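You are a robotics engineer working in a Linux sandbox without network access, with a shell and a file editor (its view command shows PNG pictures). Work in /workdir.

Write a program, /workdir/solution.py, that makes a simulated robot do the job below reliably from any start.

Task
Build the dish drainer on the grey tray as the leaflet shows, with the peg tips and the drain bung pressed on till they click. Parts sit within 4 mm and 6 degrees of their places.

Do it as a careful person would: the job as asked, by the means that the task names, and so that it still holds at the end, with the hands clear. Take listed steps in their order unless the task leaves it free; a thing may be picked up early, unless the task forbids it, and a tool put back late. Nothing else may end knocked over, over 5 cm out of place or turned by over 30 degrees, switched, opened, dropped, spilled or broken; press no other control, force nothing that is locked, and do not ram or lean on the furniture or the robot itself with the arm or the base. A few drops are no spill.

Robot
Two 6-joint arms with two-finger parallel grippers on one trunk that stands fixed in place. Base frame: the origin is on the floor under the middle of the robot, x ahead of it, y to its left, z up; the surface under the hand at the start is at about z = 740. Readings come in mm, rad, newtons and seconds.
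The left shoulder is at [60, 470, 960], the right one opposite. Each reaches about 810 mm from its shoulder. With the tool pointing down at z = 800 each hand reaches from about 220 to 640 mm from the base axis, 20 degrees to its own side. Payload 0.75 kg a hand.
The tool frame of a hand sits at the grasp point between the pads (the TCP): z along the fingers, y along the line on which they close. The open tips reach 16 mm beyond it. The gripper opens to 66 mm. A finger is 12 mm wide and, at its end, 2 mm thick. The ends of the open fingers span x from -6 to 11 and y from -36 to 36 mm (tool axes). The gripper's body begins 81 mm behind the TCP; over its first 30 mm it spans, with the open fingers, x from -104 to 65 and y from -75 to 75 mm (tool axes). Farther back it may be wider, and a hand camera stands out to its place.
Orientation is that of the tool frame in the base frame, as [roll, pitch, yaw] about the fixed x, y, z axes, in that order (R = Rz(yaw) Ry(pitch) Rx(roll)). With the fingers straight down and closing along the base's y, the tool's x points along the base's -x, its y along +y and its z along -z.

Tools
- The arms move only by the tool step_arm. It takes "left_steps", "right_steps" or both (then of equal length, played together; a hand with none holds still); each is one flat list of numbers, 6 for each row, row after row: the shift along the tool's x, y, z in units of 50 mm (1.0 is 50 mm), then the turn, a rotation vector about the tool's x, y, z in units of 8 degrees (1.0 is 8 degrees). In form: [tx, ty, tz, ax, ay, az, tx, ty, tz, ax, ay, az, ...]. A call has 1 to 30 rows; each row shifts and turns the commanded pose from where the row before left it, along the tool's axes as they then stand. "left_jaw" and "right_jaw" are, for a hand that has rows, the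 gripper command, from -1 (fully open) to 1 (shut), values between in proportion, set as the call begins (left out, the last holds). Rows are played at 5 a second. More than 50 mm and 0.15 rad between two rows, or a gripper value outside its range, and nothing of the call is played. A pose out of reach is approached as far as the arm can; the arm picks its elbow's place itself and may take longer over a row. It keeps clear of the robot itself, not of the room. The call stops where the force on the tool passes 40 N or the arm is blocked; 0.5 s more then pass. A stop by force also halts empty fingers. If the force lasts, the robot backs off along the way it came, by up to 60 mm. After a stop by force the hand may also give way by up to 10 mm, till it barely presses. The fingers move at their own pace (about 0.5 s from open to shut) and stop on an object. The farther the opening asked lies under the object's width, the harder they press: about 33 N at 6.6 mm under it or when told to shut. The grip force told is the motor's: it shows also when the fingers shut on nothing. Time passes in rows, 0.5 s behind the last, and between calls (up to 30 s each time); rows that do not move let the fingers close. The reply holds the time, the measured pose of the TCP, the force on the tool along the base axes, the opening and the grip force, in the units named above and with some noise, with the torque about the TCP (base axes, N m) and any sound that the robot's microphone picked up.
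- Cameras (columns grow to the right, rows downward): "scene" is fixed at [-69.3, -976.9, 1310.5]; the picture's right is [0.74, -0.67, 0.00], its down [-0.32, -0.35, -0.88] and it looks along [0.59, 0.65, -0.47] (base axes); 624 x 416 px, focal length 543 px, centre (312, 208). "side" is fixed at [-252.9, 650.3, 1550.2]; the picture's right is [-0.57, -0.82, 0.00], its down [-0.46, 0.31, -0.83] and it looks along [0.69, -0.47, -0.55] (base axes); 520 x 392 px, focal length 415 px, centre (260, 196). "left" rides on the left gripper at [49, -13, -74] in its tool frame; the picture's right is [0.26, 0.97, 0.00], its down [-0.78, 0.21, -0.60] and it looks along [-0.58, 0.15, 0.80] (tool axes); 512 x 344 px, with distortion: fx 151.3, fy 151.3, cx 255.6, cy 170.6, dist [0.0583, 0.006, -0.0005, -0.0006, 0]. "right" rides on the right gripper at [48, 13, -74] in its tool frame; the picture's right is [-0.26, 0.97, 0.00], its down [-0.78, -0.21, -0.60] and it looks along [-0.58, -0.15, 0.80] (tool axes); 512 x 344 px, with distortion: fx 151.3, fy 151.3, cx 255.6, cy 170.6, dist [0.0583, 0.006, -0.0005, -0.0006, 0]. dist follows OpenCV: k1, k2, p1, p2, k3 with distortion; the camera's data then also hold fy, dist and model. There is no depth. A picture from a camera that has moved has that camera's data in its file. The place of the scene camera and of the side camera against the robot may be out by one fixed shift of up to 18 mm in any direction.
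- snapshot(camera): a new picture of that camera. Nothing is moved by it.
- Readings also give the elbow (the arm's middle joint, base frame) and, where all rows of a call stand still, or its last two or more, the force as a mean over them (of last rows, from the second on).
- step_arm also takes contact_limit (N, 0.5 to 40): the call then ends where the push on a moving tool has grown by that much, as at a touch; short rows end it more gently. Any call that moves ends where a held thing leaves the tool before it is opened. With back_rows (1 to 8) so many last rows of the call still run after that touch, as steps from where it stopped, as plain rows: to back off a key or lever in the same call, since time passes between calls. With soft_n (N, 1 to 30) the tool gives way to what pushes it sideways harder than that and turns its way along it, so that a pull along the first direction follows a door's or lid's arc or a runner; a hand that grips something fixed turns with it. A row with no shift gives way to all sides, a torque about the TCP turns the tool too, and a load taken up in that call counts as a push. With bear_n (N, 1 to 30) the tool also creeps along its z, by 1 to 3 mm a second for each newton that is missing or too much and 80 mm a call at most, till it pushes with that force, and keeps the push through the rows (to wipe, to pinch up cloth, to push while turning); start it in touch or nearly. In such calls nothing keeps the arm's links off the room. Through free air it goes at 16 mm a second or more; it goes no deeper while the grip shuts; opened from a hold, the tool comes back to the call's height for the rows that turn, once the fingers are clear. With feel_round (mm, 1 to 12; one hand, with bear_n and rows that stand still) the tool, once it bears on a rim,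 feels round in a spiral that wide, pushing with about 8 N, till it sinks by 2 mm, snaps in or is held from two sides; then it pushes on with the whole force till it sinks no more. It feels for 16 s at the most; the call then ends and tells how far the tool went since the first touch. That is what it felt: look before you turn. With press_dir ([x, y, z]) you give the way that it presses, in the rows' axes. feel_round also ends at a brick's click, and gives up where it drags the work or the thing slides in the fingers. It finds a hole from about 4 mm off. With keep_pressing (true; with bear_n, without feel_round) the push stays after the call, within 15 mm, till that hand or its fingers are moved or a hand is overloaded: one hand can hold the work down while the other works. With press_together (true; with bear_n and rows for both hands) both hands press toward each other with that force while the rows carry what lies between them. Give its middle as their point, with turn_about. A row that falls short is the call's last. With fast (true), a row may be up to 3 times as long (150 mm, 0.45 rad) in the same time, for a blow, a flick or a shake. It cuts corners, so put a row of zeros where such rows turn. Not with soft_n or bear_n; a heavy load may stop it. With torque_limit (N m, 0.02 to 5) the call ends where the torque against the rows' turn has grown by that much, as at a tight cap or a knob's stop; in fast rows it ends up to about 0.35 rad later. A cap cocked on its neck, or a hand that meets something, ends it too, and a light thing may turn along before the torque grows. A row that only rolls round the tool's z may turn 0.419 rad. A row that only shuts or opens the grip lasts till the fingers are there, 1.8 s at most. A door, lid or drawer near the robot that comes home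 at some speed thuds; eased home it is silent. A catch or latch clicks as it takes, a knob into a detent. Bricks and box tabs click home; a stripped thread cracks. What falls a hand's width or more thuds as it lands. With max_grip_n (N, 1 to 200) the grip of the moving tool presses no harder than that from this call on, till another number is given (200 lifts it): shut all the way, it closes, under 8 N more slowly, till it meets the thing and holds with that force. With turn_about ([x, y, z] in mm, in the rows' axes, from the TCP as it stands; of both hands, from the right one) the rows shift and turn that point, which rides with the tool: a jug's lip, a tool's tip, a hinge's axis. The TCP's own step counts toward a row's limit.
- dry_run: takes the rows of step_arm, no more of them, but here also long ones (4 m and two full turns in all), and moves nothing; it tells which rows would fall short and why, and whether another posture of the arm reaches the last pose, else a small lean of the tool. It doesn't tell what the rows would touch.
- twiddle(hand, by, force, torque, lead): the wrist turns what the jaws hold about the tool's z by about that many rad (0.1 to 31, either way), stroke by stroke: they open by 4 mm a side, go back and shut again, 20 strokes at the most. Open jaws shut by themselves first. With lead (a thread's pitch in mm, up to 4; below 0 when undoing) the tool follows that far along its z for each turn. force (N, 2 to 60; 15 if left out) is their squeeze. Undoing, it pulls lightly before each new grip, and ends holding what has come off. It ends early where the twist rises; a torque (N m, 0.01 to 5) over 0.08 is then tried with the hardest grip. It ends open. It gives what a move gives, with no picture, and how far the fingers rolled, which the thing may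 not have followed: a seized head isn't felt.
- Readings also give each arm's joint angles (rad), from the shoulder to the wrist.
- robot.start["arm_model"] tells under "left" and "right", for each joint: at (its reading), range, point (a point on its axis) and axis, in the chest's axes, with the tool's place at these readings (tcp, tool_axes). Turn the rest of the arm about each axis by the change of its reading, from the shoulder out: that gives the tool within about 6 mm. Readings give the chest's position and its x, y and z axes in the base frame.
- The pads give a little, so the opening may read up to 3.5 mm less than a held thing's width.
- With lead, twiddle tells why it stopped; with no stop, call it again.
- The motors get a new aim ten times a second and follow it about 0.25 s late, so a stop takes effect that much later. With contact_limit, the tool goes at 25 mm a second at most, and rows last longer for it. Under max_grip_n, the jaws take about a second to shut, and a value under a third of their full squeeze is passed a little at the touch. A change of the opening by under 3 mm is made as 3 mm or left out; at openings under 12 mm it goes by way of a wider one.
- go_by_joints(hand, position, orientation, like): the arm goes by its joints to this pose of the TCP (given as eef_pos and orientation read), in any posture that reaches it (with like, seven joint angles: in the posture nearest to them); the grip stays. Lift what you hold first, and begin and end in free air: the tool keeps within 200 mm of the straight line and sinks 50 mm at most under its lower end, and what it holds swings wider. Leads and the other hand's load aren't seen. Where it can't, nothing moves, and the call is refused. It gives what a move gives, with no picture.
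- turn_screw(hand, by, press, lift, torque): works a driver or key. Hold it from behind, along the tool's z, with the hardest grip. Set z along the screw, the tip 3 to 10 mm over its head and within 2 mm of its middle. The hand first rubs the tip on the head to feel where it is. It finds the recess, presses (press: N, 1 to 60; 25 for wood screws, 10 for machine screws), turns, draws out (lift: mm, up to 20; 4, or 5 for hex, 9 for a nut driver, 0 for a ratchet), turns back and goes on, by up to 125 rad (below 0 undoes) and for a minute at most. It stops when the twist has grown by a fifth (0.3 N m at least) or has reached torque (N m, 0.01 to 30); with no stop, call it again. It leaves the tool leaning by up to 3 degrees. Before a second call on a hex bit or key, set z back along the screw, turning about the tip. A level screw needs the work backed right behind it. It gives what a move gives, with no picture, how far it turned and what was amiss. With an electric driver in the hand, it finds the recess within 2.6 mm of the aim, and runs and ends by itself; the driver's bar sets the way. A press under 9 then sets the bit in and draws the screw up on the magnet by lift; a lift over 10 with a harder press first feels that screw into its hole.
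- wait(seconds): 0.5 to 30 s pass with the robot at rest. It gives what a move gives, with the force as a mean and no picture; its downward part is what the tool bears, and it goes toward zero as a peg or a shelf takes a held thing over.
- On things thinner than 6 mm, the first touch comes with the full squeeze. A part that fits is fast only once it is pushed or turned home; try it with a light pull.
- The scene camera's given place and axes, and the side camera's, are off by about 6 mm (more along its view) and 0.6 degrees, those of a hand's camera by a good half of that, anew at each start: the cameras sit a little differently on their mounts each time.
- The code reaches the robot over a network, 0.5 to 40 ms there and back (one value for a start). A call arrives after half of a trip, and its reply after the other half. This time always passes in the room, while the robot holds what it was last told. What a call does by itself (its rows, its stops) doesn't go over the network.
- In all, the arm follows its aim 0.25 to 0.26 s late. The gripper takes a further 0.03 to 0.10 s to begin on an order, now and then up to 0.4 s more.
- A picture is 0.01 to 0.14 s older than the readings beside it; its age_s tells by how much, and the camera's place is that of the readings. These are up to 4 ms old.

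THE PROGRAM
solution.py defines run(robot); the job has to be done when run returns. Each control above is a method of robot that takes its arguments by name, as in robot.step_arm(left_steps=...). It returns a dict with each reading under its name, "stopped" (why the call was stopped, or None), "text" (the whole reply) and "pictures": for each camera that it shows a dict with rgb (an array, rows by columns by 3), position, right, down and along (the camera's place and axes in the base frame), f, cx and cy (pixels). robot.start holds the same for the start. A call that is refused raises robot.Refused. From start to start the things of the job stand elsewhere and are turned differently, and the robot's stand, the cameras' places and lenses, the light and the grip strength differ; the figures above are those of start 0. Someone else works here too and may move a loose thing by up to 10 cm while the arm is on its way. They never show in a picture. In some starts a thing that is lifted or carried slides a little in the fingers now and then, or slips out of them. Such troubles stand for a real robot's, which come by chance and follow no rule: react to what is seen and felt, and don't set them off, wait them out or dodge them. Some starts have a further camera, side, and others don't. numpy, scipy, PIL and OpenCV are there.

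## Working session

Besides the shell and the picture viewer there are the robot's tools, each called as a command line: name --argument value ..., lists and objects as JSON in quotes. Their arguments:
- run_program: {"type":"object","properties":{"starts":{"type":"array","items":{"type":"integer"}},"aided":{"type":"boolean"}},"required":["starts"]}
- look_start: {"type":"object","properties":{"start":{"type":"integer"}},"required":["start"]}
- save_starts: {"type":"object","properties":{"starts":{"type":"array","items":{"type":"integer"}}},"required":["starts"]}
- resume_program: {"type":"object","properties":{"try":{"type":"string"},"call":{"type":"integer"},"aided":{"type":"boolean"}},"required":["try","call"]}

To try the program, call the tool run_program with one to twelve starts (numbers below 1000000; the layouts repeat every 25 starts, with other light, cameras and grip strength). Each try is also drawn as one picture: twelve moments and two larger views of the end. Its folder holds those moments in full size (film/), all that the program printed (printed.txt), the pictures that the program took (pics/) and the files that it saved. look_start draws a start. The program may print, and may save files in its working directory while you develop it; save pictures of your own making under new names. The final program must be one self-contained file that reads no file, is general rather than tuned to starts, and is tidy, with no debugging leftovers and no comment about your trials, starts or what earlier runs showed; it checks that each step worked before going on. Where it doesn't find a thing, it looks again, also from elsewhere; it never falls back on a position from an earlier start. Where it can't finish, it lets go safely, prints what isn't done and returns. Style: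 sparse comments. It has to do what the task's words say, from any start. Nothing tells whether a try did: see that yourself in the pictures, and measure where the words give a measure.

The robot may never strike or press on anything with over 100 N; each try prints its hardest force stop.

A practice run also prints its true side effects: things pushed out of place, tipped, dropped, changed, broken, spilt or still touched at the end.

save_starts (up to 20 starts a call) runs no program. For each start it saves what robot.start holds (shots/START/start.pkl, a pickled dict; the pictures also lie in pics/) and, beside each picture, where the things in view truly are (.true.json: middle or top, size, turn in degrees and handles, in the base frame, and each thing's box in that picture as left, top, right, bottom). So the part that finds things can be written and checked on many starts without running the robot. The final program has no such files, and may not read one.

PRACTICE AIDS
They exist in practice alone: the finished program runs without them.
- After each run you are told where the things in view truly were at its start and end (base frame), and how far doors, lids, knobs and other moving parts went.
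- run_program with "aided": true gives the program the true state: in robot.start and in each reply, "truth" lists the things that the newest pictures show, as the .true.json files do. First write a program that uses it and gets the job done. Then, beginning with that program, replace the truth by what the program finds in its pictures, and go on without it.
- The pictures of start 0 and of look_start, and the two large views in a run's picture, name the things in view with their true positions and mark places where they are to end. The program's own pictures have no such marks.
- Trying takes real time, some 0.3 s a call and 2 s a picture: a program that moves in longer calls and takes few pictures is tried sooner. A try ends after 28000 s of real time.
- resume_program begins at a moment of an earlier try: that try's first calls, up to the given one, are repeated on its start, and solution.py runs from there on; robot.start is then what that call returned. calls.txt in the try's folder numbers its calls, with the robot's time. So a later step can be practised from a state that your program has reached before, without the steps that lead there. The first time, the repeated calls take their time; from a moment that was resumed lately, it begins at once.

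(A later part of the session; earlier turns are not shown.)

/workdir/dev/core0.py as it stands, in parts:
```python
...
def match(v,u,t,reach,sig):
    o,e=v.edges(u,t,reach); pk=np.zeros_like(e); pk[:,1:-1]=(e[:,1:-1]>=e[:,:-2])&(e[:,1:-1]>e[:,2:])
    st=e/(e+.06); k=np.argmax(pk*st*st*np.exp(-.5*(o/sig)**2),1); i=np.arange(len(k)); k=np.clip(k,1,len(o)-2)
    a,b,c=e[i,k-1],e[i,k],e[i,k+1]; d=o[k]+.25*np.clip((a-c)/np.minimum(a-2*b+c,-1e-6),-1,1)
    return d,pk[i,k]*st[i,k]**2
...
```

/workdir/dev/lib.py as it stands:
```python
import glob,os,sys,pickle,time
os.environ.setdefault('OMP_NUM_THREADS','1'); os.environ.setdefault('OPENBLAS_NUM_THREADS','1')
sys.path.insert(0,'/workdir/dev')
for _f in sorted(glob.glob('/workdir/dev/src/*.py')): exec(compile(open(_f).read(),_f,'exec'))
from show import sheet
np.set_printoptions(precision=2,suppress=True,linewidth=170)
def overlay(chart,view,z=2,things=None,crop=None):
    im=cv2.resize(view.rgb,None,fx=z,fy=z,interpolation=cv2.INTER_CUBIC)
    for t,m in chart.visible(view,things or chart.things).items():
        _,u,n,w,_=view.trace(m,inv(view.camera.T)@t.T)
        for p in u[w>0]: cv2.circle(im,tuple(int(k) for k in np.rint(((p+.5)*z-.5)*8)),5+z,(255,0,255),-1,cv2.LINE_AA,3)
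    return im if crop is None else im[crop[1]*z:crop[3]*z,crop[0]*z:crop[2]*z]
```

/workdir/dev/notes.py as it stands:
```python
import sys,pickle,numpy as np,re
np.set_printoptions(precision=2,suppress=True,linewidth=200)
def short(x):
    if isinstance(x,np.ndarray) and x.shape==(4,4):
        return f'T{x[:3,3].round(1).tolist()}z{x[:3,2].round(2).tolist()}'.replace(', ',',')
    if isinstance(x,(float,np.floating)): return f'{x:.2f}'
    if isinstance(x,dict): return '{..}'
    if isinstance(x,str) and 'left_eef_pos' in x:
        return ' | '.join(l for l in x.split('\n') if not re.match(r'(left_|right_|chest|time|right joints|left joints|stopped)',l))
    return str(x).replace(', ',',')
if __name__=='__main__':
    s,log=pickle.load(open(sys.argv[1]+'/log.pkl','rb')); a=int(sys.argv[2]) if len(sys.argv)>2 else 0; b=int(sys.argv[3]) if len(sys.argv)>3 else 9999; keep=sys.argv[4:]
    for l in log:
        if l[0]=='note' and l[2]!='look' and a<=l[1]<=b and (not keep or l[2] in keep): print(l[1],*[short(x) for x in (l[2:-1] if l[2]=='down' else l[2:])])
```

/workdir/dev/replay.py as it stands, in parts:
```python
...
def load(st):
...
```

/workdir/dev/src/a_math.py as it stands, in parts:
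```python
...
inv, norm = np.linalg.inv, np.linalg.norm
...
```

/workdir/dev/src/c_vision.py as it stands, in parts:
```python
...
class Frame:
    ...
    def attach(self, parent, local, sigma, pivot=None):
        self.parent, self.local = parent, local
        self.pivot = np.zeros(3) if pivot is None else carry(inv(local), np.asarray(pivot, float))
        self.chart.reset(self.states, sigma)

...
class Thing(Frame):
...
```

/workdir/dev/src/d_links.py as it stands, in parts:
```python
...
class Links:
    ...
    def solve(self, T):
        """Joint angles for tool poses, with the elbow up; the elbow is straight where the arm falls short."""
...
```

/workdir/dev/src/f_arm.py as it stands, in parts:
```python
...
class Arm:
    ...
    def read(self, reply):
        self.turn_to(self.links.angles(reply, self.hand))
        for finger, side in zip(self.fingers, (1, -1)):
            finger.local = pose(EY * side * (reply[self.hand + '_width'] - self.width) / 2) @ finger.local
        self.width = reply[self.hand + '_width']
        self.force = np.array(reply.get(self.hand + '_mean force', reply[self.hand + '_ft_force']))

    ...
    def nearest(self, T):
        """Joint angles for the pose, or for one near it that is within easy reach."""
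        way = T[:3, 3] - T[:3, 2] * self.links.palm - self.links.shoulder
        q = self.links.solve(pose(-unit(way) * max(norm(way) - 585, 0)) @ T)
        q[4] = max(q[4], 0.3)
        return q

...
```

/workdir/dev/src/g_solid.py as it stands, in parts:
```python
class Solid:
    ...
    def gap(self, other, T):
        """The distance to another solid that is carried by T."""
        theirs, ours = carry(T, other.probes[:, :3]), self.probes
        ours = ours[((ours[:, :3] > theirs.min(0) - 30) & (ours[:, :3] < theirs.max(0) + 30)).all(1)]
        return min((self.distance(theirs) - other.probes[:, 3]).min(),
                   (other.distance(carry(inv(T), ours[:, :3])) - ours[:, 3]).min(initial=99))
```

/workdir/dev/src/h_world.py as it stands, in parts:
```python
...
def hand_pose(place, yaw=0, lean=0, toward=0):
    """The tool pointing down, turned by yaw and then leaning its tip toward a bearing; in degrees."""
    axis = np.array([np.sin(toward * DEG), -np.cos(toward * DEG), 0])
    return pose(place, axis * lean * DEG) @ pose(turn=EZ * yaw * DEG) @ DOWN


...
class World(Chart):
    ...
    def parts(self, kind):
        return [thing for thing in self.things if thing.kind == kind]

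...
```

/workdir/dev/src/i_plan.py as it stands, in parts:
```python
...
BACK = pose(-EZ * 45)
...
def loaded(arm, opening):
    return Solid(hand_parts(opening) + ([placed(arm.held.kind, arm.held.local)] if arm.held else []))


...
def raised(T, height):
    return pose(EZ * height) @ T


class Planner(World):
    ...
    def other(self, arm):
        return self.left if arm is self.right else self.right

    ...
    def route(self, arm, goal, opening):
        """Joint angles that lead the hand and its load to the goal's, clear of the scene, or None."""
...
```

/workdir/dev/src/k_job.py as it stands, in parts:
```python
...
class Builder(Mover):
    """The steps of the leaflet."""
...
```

View /workdir/dev/v/a.png

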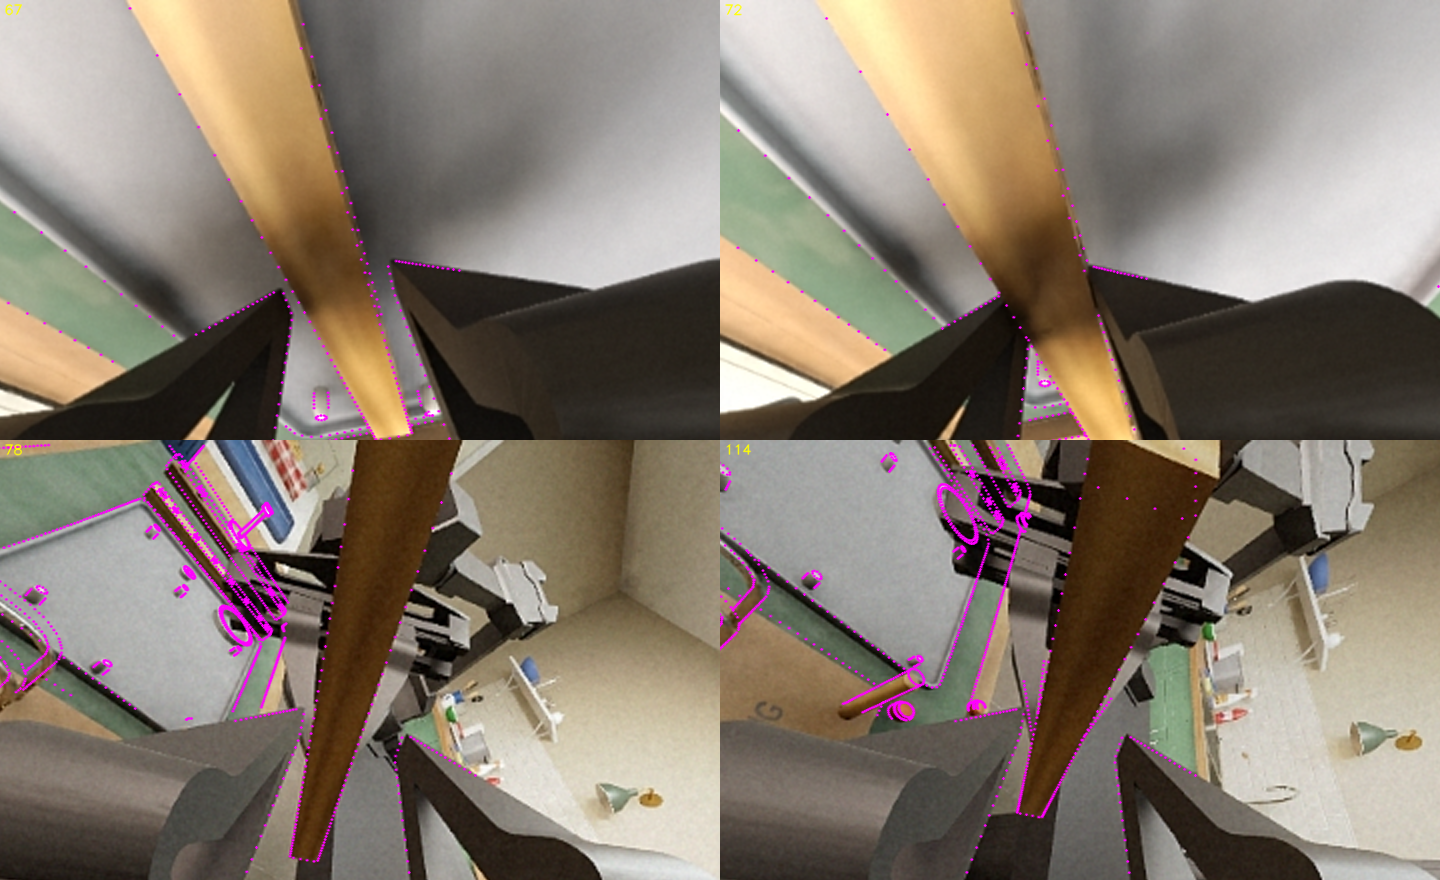

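```bash
cd /workdir; python dev/notes.py runs/009_start12 385 460 near down released | sed 's/np.float64//g; s/\([0-9]\.[0-9][0-9]\)[0-9]*/\1/g' | cut -c1-110; python dev/notes.py runs/009_start18 555 620 near down released | sed 's/np.float64//g; s/\([0-9]\.[0-9][0-9]\)[0-9]*/\1/g' | cut -c1-110; python dev/ov.py runs/009_start18 513 513r 562 562r 578 578r
```

```text
394 near (0,0) [ 0.2   0.08 26.69] 0.65
395 down 21.50 [ 0.89  0.12 22.46] [1.7 0.7 3.1]
396 down 18.50 [ 0.99  0.2  22.17] [-1.3 -2.1  6.6]
401 near (0,0) [-0.13  0.25 27.13] 0.63
402 down 21.50 [ 0.15  1.26 23.32] [ 1.2 -0.3  5.4]
403 down 18.50 [ 1.02  1.34 23.12] [-0.3 -1.3  8. ]
414 near ((0.54),(0.84)) [ 1.36  1.27 26.13] 0.62
415 down 21.50 [ 0.27  1.01 23.14] [-0.3 -0.7  5.9]
416 down 18.50 [ 0.93  1.1  22.43] [ 1.  -0.6  5.9]
427 near ((-0.84),(0.54)) [-0.51  0.91 26.77] 0.63
428 down 21.50 [-1.32  0.58 23.34] [ 0.7 -1.   5.8]
429 down 18.50 [-0.65  1.03 23.26] [-2.1 -2.   8.3]
440 near ((-0.54),(-0.84)) [-0.34 -1.09 26.76] 0.64
441 down 21.50 [-1.4  -0.29 23.3 ] [ 0.3 -0.7  5.5]
442 down 18.50 [-0.86  0.14 23.21] [-1.7 -2.6  8. ]
451 near ((0.84),(-0.54)) [ 0.96 -0.16 25.87] 0.65
452 down 21.50 [ 0.48 -0.58 22.86] [2.6 0.3 3. ]
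453 down 18.50 [ 1.4  -0.71 19.48] [3.5 0.9 3. ]
454 down 15 [ 1.25 -0.64 15.75] [1.  0.4 2.8]
455 down 10 [ 1.12 -0.89 11.  ] [2.7 0.3 2.4]
456 down 4 [ 1.08 -0.94  5.06] [3.7 0.6 2.4]
457 down 0 [ 1.07 -0.95  0.33] [1.1 0.5 2.8]
460 released peg [-0.22 -0.61 -1.04] 0.65 True
562 near (0,0) [-0.38  0.03 26.86] 0.49
563 down 21.50 [-1.04  0.42 23.6 ] [-3.5 -2.1 11.2]
564 down 18.50 [ 0.49  0.86 23.73] [-5.4 -2.9 14.3]
571 near (0,0) [-0.31  0.15 26.11] 0.47
572 down 21.50 [ 0.11 -0.51 23.01] [-3.2 -2.9  8.2]
573 down 18.50 [ 1.04  0.09 22.93] [-3.5 -3.7 12.7]
578 near ((0.54),(0.84)) [ 0.72  0.62 26.54] 0.49
579 down 21.50 [-0.08  0.48 23.  ] [-1.8 -1.6  7.8]
580 down 18.50 [ 1.18  1.44 23.03] [-4.2 -2.9 14.9]
589 near ((-0.84),(0.54)) [-0.91  0.41 25.74] 0.56
590 down 21.50 [-0.58  0.67 23.02] [-0.8  0.1  5.1]
591 down 18.50 [ 0.54  1.07 22.74] [-2.2 -1.6 12.9]
596 near ((-0.54),(-0.84)) [-0.63 -1.13 26.2 ] 0.55
597 down 21.50 [-0.35 -0.53 22.85] [-0.6  0.1  6.5]
598 down 18.50 [ 0.59 -0.33 22.49] [-2.8 -2.2 12.2]
603 near ((0.84),(-0.54)) [ 0.79 -0.97 26.68] 0.59
604 down 21.50 [ 0.19 -0.79 22.42] [-1.8 -2.6  7.3]
605 down 18.50 [ 1.02 -0.27 22.35] [-3.4 -2.3 11.5]
616 near ((-0.61),(1.79)) [-0.34  1.29 26.56] 0.58
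617 down 21.50 [-0.85  1.77 22.91] [1.1 0.9 5.3]
618 down 18.50 [ 0.36  2.48 22.63] [-2.1 -2.  11.7]
```

View /workdir/dev/v/a.png

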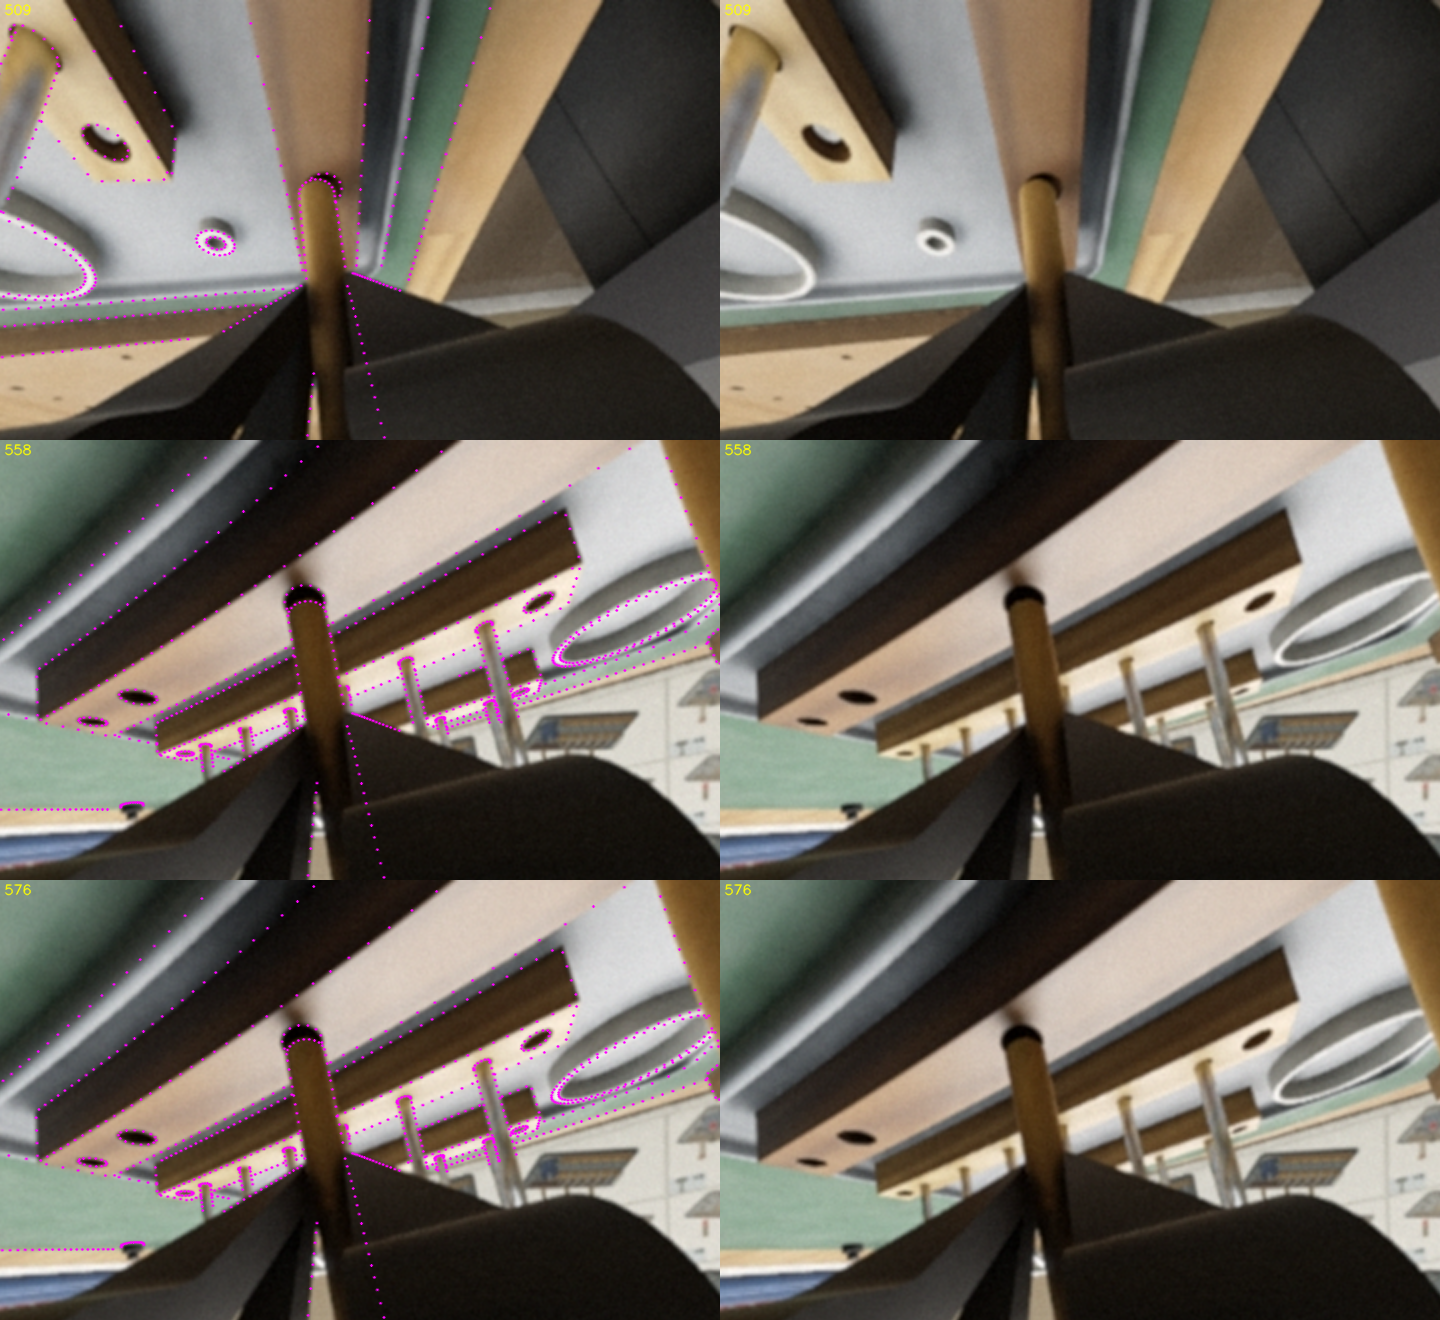

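```bash
cd /workdir; python - <<'E'
import pickle,glob,re,numpy as np
for d in sorted(glob.glob('runs/00[78]_*')):
    s,log=pickle.load(open(d+'/log.pkl','rb'))
    for l in log:
        if l[0]=='call' and ('feel_round' in l[3] or 'bear_n' in l[3]):
            t=' | '.join(x for x in l[4]['text'].split('\n') if not re.match(r'(left_|right_|chest|time|right joints|left joints)',x))
            h='left' if 'left_steps' in l[3] else 'right'
            print(d[5:],l[1],{k:v for k,v in l[3].items() if k in('feel_round','bear_n')},l[4][h+'_width'],t[:260])
E
```

```text
007_start0 82 {'bear_n': 8, 'feel_round': 4} 21.1 the right tool went since the first touch: [-8.2, 0.7, -16.8] | stopped in row 3 (right hand): it sank and bears again, or is held from two sides; the commanded pose is now the measured one
007_start0 158 {'bear_n': 8, 'feel_round': 4} 4.6 the right tool went since the first touch: [3.3, -12.0, -0.5]
007_start0 186 {'bear_n': 8, 'feel_round': 4} 4.5 the right tool went since the first touch: [-3.2, 4.7, -11.8] | stopped in row 3 (right hand): it sank and bears again, or is held from two sides; the commanded pose is now the measured one
007_start0 253 {'bear_n': 8, 'feel_round': 4} 10.7 the right tool went since the first touch: [0.6, 3.2, -25.7] | stopped in row 3 (right hand): it sank and bears again, or is held from two sides; the commanded pose is now the measured one
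007_start15 243 {'bear_n': 8, 'feel_round': 4} 10.8 the right tool went since the first touch: [2.7, -2.4, -5.5]
008_start0 86 {'bear_n': 3} 66.0 
008_start0 89 {'bear_n': 3} 66.0 
008_start0 92 {'bear_n': 3} 66.0 
008_start0 95 {'bear_n': 3} 66.0 
008_start12 86 {'bear_n': 3} 66.0 
008_start12 89 {'bear_n': 3} 66.0 
008_start12 92 {'bear_n': 3} 66.0 
008_start12 95 {'bear_n': 3} 66.0 
008_start14 86 {'bear_n': 3} 66.0 
008_start14 89 {'bear_n': 3} 66.0 
008_start14 92 {'bear_n': 3} 66.0 
008_start14 95 {'bear_n': 3} 66.0 
008_start15 86 {'bear_n': 3} 66.0 
008_start15 89 {'bear_n': 3} 66.0 
008_start15 92 {'bear_n': 3} 66.0 
008_start15 95 {'bear_n': 3} 66.0 
```

```bash
cd /workdir; cat dev/p1.py dev/replay.py dev/f6.py dev/z1.py dev/build.py; python - <<'E'
import json
d=json.load(open('shots/0/pics/000_scene.true.json')) if __import__('os').path.exists('shots/0/pics/000_scene.true.json') else None
import glob
print(glob.glob('shots/0/*'),glob.glob('shots/0/pics/*'))
if d: 
    for t in (d if isinstance(d,list) else d.get('things',d)): print(str(t)[:220])
E
```

```text
import sys; sys.path.insert(0,'/workdir/dev')
from lib import *
import json
NAME={'drainer tray':'tray','cutlery cup':'cup','lift out strainer':'strainer','peg tip':'tip'}
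def world(st):
    s=pickle.load(open(f'shots/{st}/start.pkl','rb'))
    class R:
        start=s
        def snapshot(self,camera): return s
    w=Planner(R()); T={}
    for f in glob.glob(f'shots/{st}/pics/*.true.json'):
        d=json.load(open(f)); d=d if isinstance(d,list) else d.get('things',d)
        for t in d: T[(t['name'],tuple(np.round(t['centre'])))]=t
    T=list(T.values()); H=[t for t in T if t['name']=='plate hoop']
    w.bench=Thing(w,'bench',None,pose((*np.mean([t['centre'] for t in H],0)[:2],750),EZ*(H[0]['yaw']+90)*DEG),[1]*6)
    for kind,slots in (('hoop',HOOP_SLOTS),('peg',PEG_SLOTS)):
        for S in slots: Thing(w,kind,w.bench,S,[1]*6)
    for t in T:
        k=NAME.get(t['name'],t['name'])
        if k in LOOSE or k=='tray':
            R_=pose(t['centre'],EZ*t['yaw']*DEG)@pose(turn=EX*t['tilt']*DEG)
            x=Thing(w,k,None,w.top_outward(k,R_@pose(-SHAPES[k].middle)),[1]*6)
    w.tray=w.parts('tray')[0]
    for p in ((-230,100,0),(-200,20,0))[:3-len(w.parts('tip'))]: Thing(w,'tip',w.bench,pose(p),[1]*6)
    Thing(w,'bung',w.bench,pose((-235,-640,0)),[1]*6)
    return w
def goals(w):
    T=w.tray.T
    for y in (D.hy1,D.hy0): yield 'hoop rail',T@pose((D.hx,y,5))
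    yield 'peg rail',T@pose((0,D.py,5))
    for x in range(-85,86,34): yield 'hoop',T@pose((D.hx+x,-28,5),EZ*np.pi/2)
    for x in (-85,0,85): yield 'peg',T@pose((x,D.py,5))
    for x in (-85,0,85): yield 'tip',T@pose((x,D.py,111))
    yield 'bung',T@pose((D.boss_x,D.boss_y,5))
    yield 'cup',T@pose((D.ring_x,D.ring_y,5))
    yield 'strainer',T@pose((D.ring_x,D.ring_y,8))
if __name__=='__main__':
  for st in map(int,sys.argv[1:]):
    w=world(st); done=[]; out=[]; t0=time.time()
    for kind,G in goals(w):
        t=min([t for t in w.parts(kind) if t not in done],key=lambda t:t.T[1,3]); done.append(t)
        p=w.plan(t,G,30)
        out.append(kind[0]+('r' if 'rail' in kind else '')+':'+('--' if p is None else f"{p.arm.hand[0].upper()}{'>' if hasattr(p,'passing') else '_' if hasattr(p,'stop') else ''}{p.cost:.0f}"))
        t.attach(None,G,[1]*6)
    print(st,*out,f'{time.time()-t0:.0f}s',flush=True)
import sys; sys.path.insert(0,'/workdir/dev')
from lib import *
import json
STARTS=[0,1,7,10,12,13,16,17,18,19,21,24]
def load(st):
    s,log=pickle.load(open(f'/workdir/runs/006_start{st}/log.pkl','rb'))
    class R:
        start=s; pic=None
        def snapshot(self,camera): return s if self.pic is None else {'pictures':{camera:self.pic}}
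    r=R(); w=World(r); views=[]
    for l in log:
        if l[0]=='pic':
            arm=getattr(w,l[1]); arm.read(l[3]); r.pic=l[2]; v=arm.snapshot(); v.arm,v.reading=arm,arm.reading; views.append(v)
    truth=[]
    for tr in [s['truth']]+[l[4] for l in log if l[0]=='pic' and l[4]]:
        for t in tr:
            if not any(t['name']==u['name'] and norm(np.subtract(t['centre'],u['centre']))<3 for u in truth): truth.append(t)
    return w,views,truth
from f5 import *
for st in map(int,sys.argv[1:]):
    w,V,truth=frozen(st); c=w.bench.T[:2,3]; mo=Mosaic(V,c+SEARCH_LOW,c+SEARCH_HIGH); out=[]; t0=time.time()
    for kind,n in LOOSE.items():
        for i in range(n):
            t=Thing(w,kind,None,pose(),[1]*6); k=len(LOG); m=w.find(t,mo); tr=[norm(middle(t)-u['centre']) for u in truth if NAME.get(u['name'],u['name'])==kind]
            L=LOG[k:]; b=max(L,key=lambda l:l[4]); bad=[l for l in L if norm(carry(l[2],t.shape.middle)-middle(t))>20]
            out.append(f'|{kind[:3]} {m*100:.0f}/{100*max([l[4] for l in bad],default=0):.0f} #{b[1]}'+(f' e{min(tr):.0f}' if kind not in('tip','bung') and min(tr)>14 else '')+(f' t{np.degrees(np.arccos(t.T[2,2].clip(-1,1))):.0f}' if t.T[2,2]<.995 else ''))
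    print(st,*out,round(time.time()-t0),flush=True); cv2.imwrite(f'dev/v/t{st}.png',top(w,V,2)[...,::-1])
from ov import *
def crop_at(run,n,kind,idx=None,r=28,z=5,dots=False,cache={}):
    if run not in cache: cache[run]=looks(run)[2]
    L=cache[run]; pic,hand,st,_=L[max(k for k in L if k<=n)]
    v=View(decode(pic),SimpleNamespace(T=st['arms'][hand]['camera']))
    T=st['things'][idx][1] if idx is not None else [t[1] for t in st['things'] if t[0]==kind][0]
    u=v.project(carry(inv(v.camera.T)@T,SHAPES[kind].middle)).astype(int)
    u=np.clip(u,r,v.size-r-1)
    return draw(pic,hand,st,z,(u[0]-r,u[1]-r,u[0]+r,u[1]+r),dots)
if __name__=='__main__':
    ims=[];lab=[]
    for s,ns in ((0,(149,151,154,194,203,205,234,236,238,241,243,246)),(12,(242,244,272,274,276,279,282,285))):
        for n in ns: ims.append(crop_at(f'runs/008_start{s}',n,'bung',r=30,z=4)); lab.append(f'{s}:{n}')
    sheet(ims,5,'dev/v/a.png',labels=lab)
import glob,sys
parts=[open(f).read().strip('\n') for f in sorted(glob.glob('/workdir/dev/src/*.py'))]
extra=[open(f).read().strip('\n') for f in sys.argv[1:]]
open('/workdir/solution.py','w').write('\n\n\n'.join(parts+extra)+'\n')
['shots/0/start.pkl', 'shots/0/pics'] ['shots/0/pics/000_scene.png', 'shots/0/pics/000_left.json', 'shots/0/pics/000_left.png', 'shots/0/pics/000_side.true.json', 'shots/0/pics/000_scene.json', 'shots/0/pics/000_scene.true.json', 'shots/0/pics/000_right.true.json', 'shots/0/pics/000_right.png', 'shots/0/pics/000_left.true.json', 'shots/0/pics/000_side.json', 'shots/0/pics/000_right.json', 'shots/0/pics/000_side.png']
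{'name': 'drainer tray', 'centre': [470.0, -260.0, 761.0], 'size': [320.0, 220.0, 22.0], 'yaw': -90.0, 'tilt': 0, 'foot_top_z': [750.0, 772.0], 'box': [176, 192, 361, 299]}
{'name': 'hoop rail', 'centre': [470.0, -465.0, 761.0], 'size': [230.0, 22.0, 22.0], 'yaw': 0.0, 'tilt': 0, 'foot_top_z': [750.0, 772.0], 'box': [282, 251, 390, 321]}
{'name': 'hoop rail', 'centre': [470.0, -521.0, 761.0], 'size': [230.0, 22.0, 22.0], 'yaw': 0.0, 'tilt': 0, 'foot_top_z': [750.0, 772.0], 'box': [306, 264, 415, 340]}
{'name': 'peg rail', 'centre': [470.0, -579.0, 762.0], 'size': [260.0, 26.0, 24.0], 'yaw': 0.0, 'tilt': 0, 'foot_top_z': [750.0, 774.0], 'box': [324, 274, 449, 366]}
{'name': 'plate hoop', 'centre': [556.0, 135.0, 800.0], 'size': [6.0, 103.0, 91.0], 'yaw': -90.0, 'tilt': 0, 'foot_top_z': [754.0, 845.0], 'box': [175, 130, 213, 156]}
{'name': 'plate hoop', 'centre': [556.0, 101.0, 800.0], 'size': [6.0, 103.0, 91.0], 'yaw': -90.0, 'tilt': 0, 'foot_top_z': [754.0, 845.0], 'box': [182, 133, 220, 170]}
{'name': 'plate hoop', 'centre': [556.0, 67.0, 800.0], 'size': [6.0, 103.0, 91.0], 'yaw': -90.0, 'tilt': 0, 'foot_top_z': [754.0, 845.0], 'box': [190, 137, 228, 174]}
{'name': 'plate hoop', 'centre': [556.0, 33.0, 800.0], 'size': [6.0, 103.0, 91.0], 'yaw': -90.0, 'tilt': 0, 'foot_top_z': [754.0, 845.0], 'box': [198, 141, 236, 179]}
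{'name': 'plate hoop', 'centre': [556.0, -1.0, 800.0], 'size': [6.0, 103.0, 91.0], 'yaw': -90.0, 'tilt': 0, 'foot_top_z': [754.0, 845.0], 'box': [206, 145, 245, 184]}
{'name': 'plate hoop', 'centre': [556.0, -35.0, 800.0], 'size': [6.0, 103.0, 91.0], 'yaw': -90.0, 'tilt': 0, 'foot_top_z': [754.0, 845.0], 'box': [214, 149, 253, 189]}
{'name': 'glass peg', 'centre': [430.0, 115.0, 813.0], 'size': [12.0, 12.0, 118.0], 'yaw': -90.0, 'tilt': 0, 'foot_top_z': [754.0, 872.0], 'box': [145, 135, 156, 178]}
{'name': 'glass peg', 'centre': [430.0, 50.0, 813.0], 'size': [12.0, 12.0, 118.0], 'yaw': -90.0, 'tilt': 0, 'foot_top_z': [754.0, 872.0], 'box': [159, 143, 170, 187]}
{'name': 'glass peg', 'centre': [430.0, -15.0, 813.0], 'size': [12.0, 12.0, 118.0], 'yaw': -90.0, 'tilt': 0, 'foot_top_z': [754.0, 872.0], 'box': [173, 152, 184, 197]}
{'name': 'cutlery cup', 'centre': [625.0, -664.0, 786.0], 'size': [56.0, 56.0, 72.0], 'yaw': 60.0, 'tilt': 0, 'foot_top_z': [750.0, 822.0], 'box': [476, 259, 520, 316]}
{'name': 'lift out strainer', 'centre': [482.0, -671.0, 795.0], 'size': [48.0, 48.0, 90.0], 'yaw': 29.0, 'tilt': 0, 'foot_top_z': [750.0, 840.0], 'box': [428, 297, 462, 360]}
{'name': 'peg tip', 'centre': [384.0, -56.0, 759.0], 'size': [20.0, 20.0, 18.0], 'yaw': -99.0, 'tilt': 0, 'foot_top_z': [750.0, 768.0], 'box': [168, 209, 178, 220]}
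```

```bash
cd /workdir; cat > dev/redo.py <<'E'
"""world_at(run,n): the map as logged at the last look before call n (poses only)."""
from ov import *
def world_at(run,n,cache={}):
    if run not in cache: cache[run]=pickle.load(open(run+'/log.pkl','rb'))
    s,log=cache[run]
    class R:
        start=s
        def snapshot(self,camera): return s
    w=Builder(R()); st=[l[4] for l in log if l[0]=='note' and l[2]=='look' and l[1]<=n][-1]
    for a in w.arms:
        d=st['arms'][a.hand]; a.errors=np.r_[d['bias'],np.zeros(6)]
        a.read([l[4] for l in log if l[0]=='call' and l[1]<=n and 'left_width' in l[4]][-1]); a.camera.local=inv(d['T'])@d['camera']
    for (k,T,m,sh),lost in list(zip(st['things'],st['lost']))[4:]:
        t=Thing(w,k,None,T,[1,1,1,.01,.01,.01]); t.lost=lost
    w.bench,w.tray=w.parts('bench')[0],w.parts('tray')[0]
    for a in w.arms:
        d=st['arms'][a.hand]
        if d['held'] is not None: t=a.held=w.things[d['held']]; t.attach(a,inv(d['T'])@t.T,[1,1,1,.01,.01,.01])
    w.missing=set(); w.log=log
    return w
E
cat > dev/r1.py <<'E'
from redo import *
for run,n in (('runs/009_start12',549),('runs/009_start12',372),('runs/009_start18',489)):
    w=world_at(run,n); p=[l for l in w.log if l[0]=='note' and l[2]=='plan' and l[1]<=n][-1][4]
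    a=getattr(w,p['arm']); print(p['arm'],p['cost'],p.keys(),a.T[:3,3],a.q,'other',w.other(a).T[:3,3]); T=p['tool']@BACK
    body,scene=loaded(a,max(a.width,p['grip']['opening'])),w.scene(a)
    print(T[:3,3],T[:3,2],a.width,scene.gap(body,a.T),scene.gap(body,T),scene.gap(body,raised(T,55)),a.links.solve(T))
    print(w.route(a,a.links.solve(T),a.width) is None,w.route(a,a.nearest(raised(T,55)),a.width) is None,w.route(a,a.links.solve(hand_pose((300,a.links.shoulder[1],1060))),a.width) is None)
    o=w.other(a); print('park other',w.route(o,o.links.solve(hand_pose((300,o.links.shoulder[1],1060))),66) is None,w.scene(o).gap(loaded(o,66),o.T),w.scene(o).gap(loaded(o,o.width),o.T))
E
cd dev; python - <<'E'
import os; os.chdir('/workdir'); import sys; sys.path.insert(0,'dev'); exec(open('dev/r1.py').read())
E
```

```text
right 0.18478914260507084 dict_keys(['cost', 'arm', 'grip', 'tool']) [365.79 -33.51 904.24] [ 0.95  0.51  1.38  0.03  1.   -0.11] other [ 298.28  469.53 1058.02]
[366.61 -32.21 850.44] [ 0.13  0.22 -0.97] 24.8 15.58456 5.597538 16.802395 [ 0.95  0.58  1.45  0.03  0.85 -0.12]
True False False
park other False 99.0 99.0
right 0.12624650574248358 dict_keys(['cost', 'arm', 'grip', 'tool']) [367.86 -31.94 903.98] [ 0.95  0.51  1.38  0.03  0.99 -0.11] other [ 297.67  469.39 1058.39]
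[366.68 -32.39 850.46] [ 0.13  0.22 -0.97] 24.8 15.27586 5.5983486 16.79771 [ 0.95  0.58  1.45  0.04  0.85 -0.12]
True False False
park other False 99.0 99.0
right 0.34245437984619975 dict_keys(['cost', 'arm', 'grip', 'tool']) [424.47 -24.22 908.02] [ 0.9   0.66  1.12 -0.04  1.1   0.12] other [ 297.92  471.7  1058.82]
[424.75 -25.82 853.52] [ 0.19  0.18 -0.96] 24.9 16.282433 5.6072826 16.784813 [ 0.89  0.71  1.21 -0.04  0.96  0.13]
True False False
park other False 99.0 99.0
```

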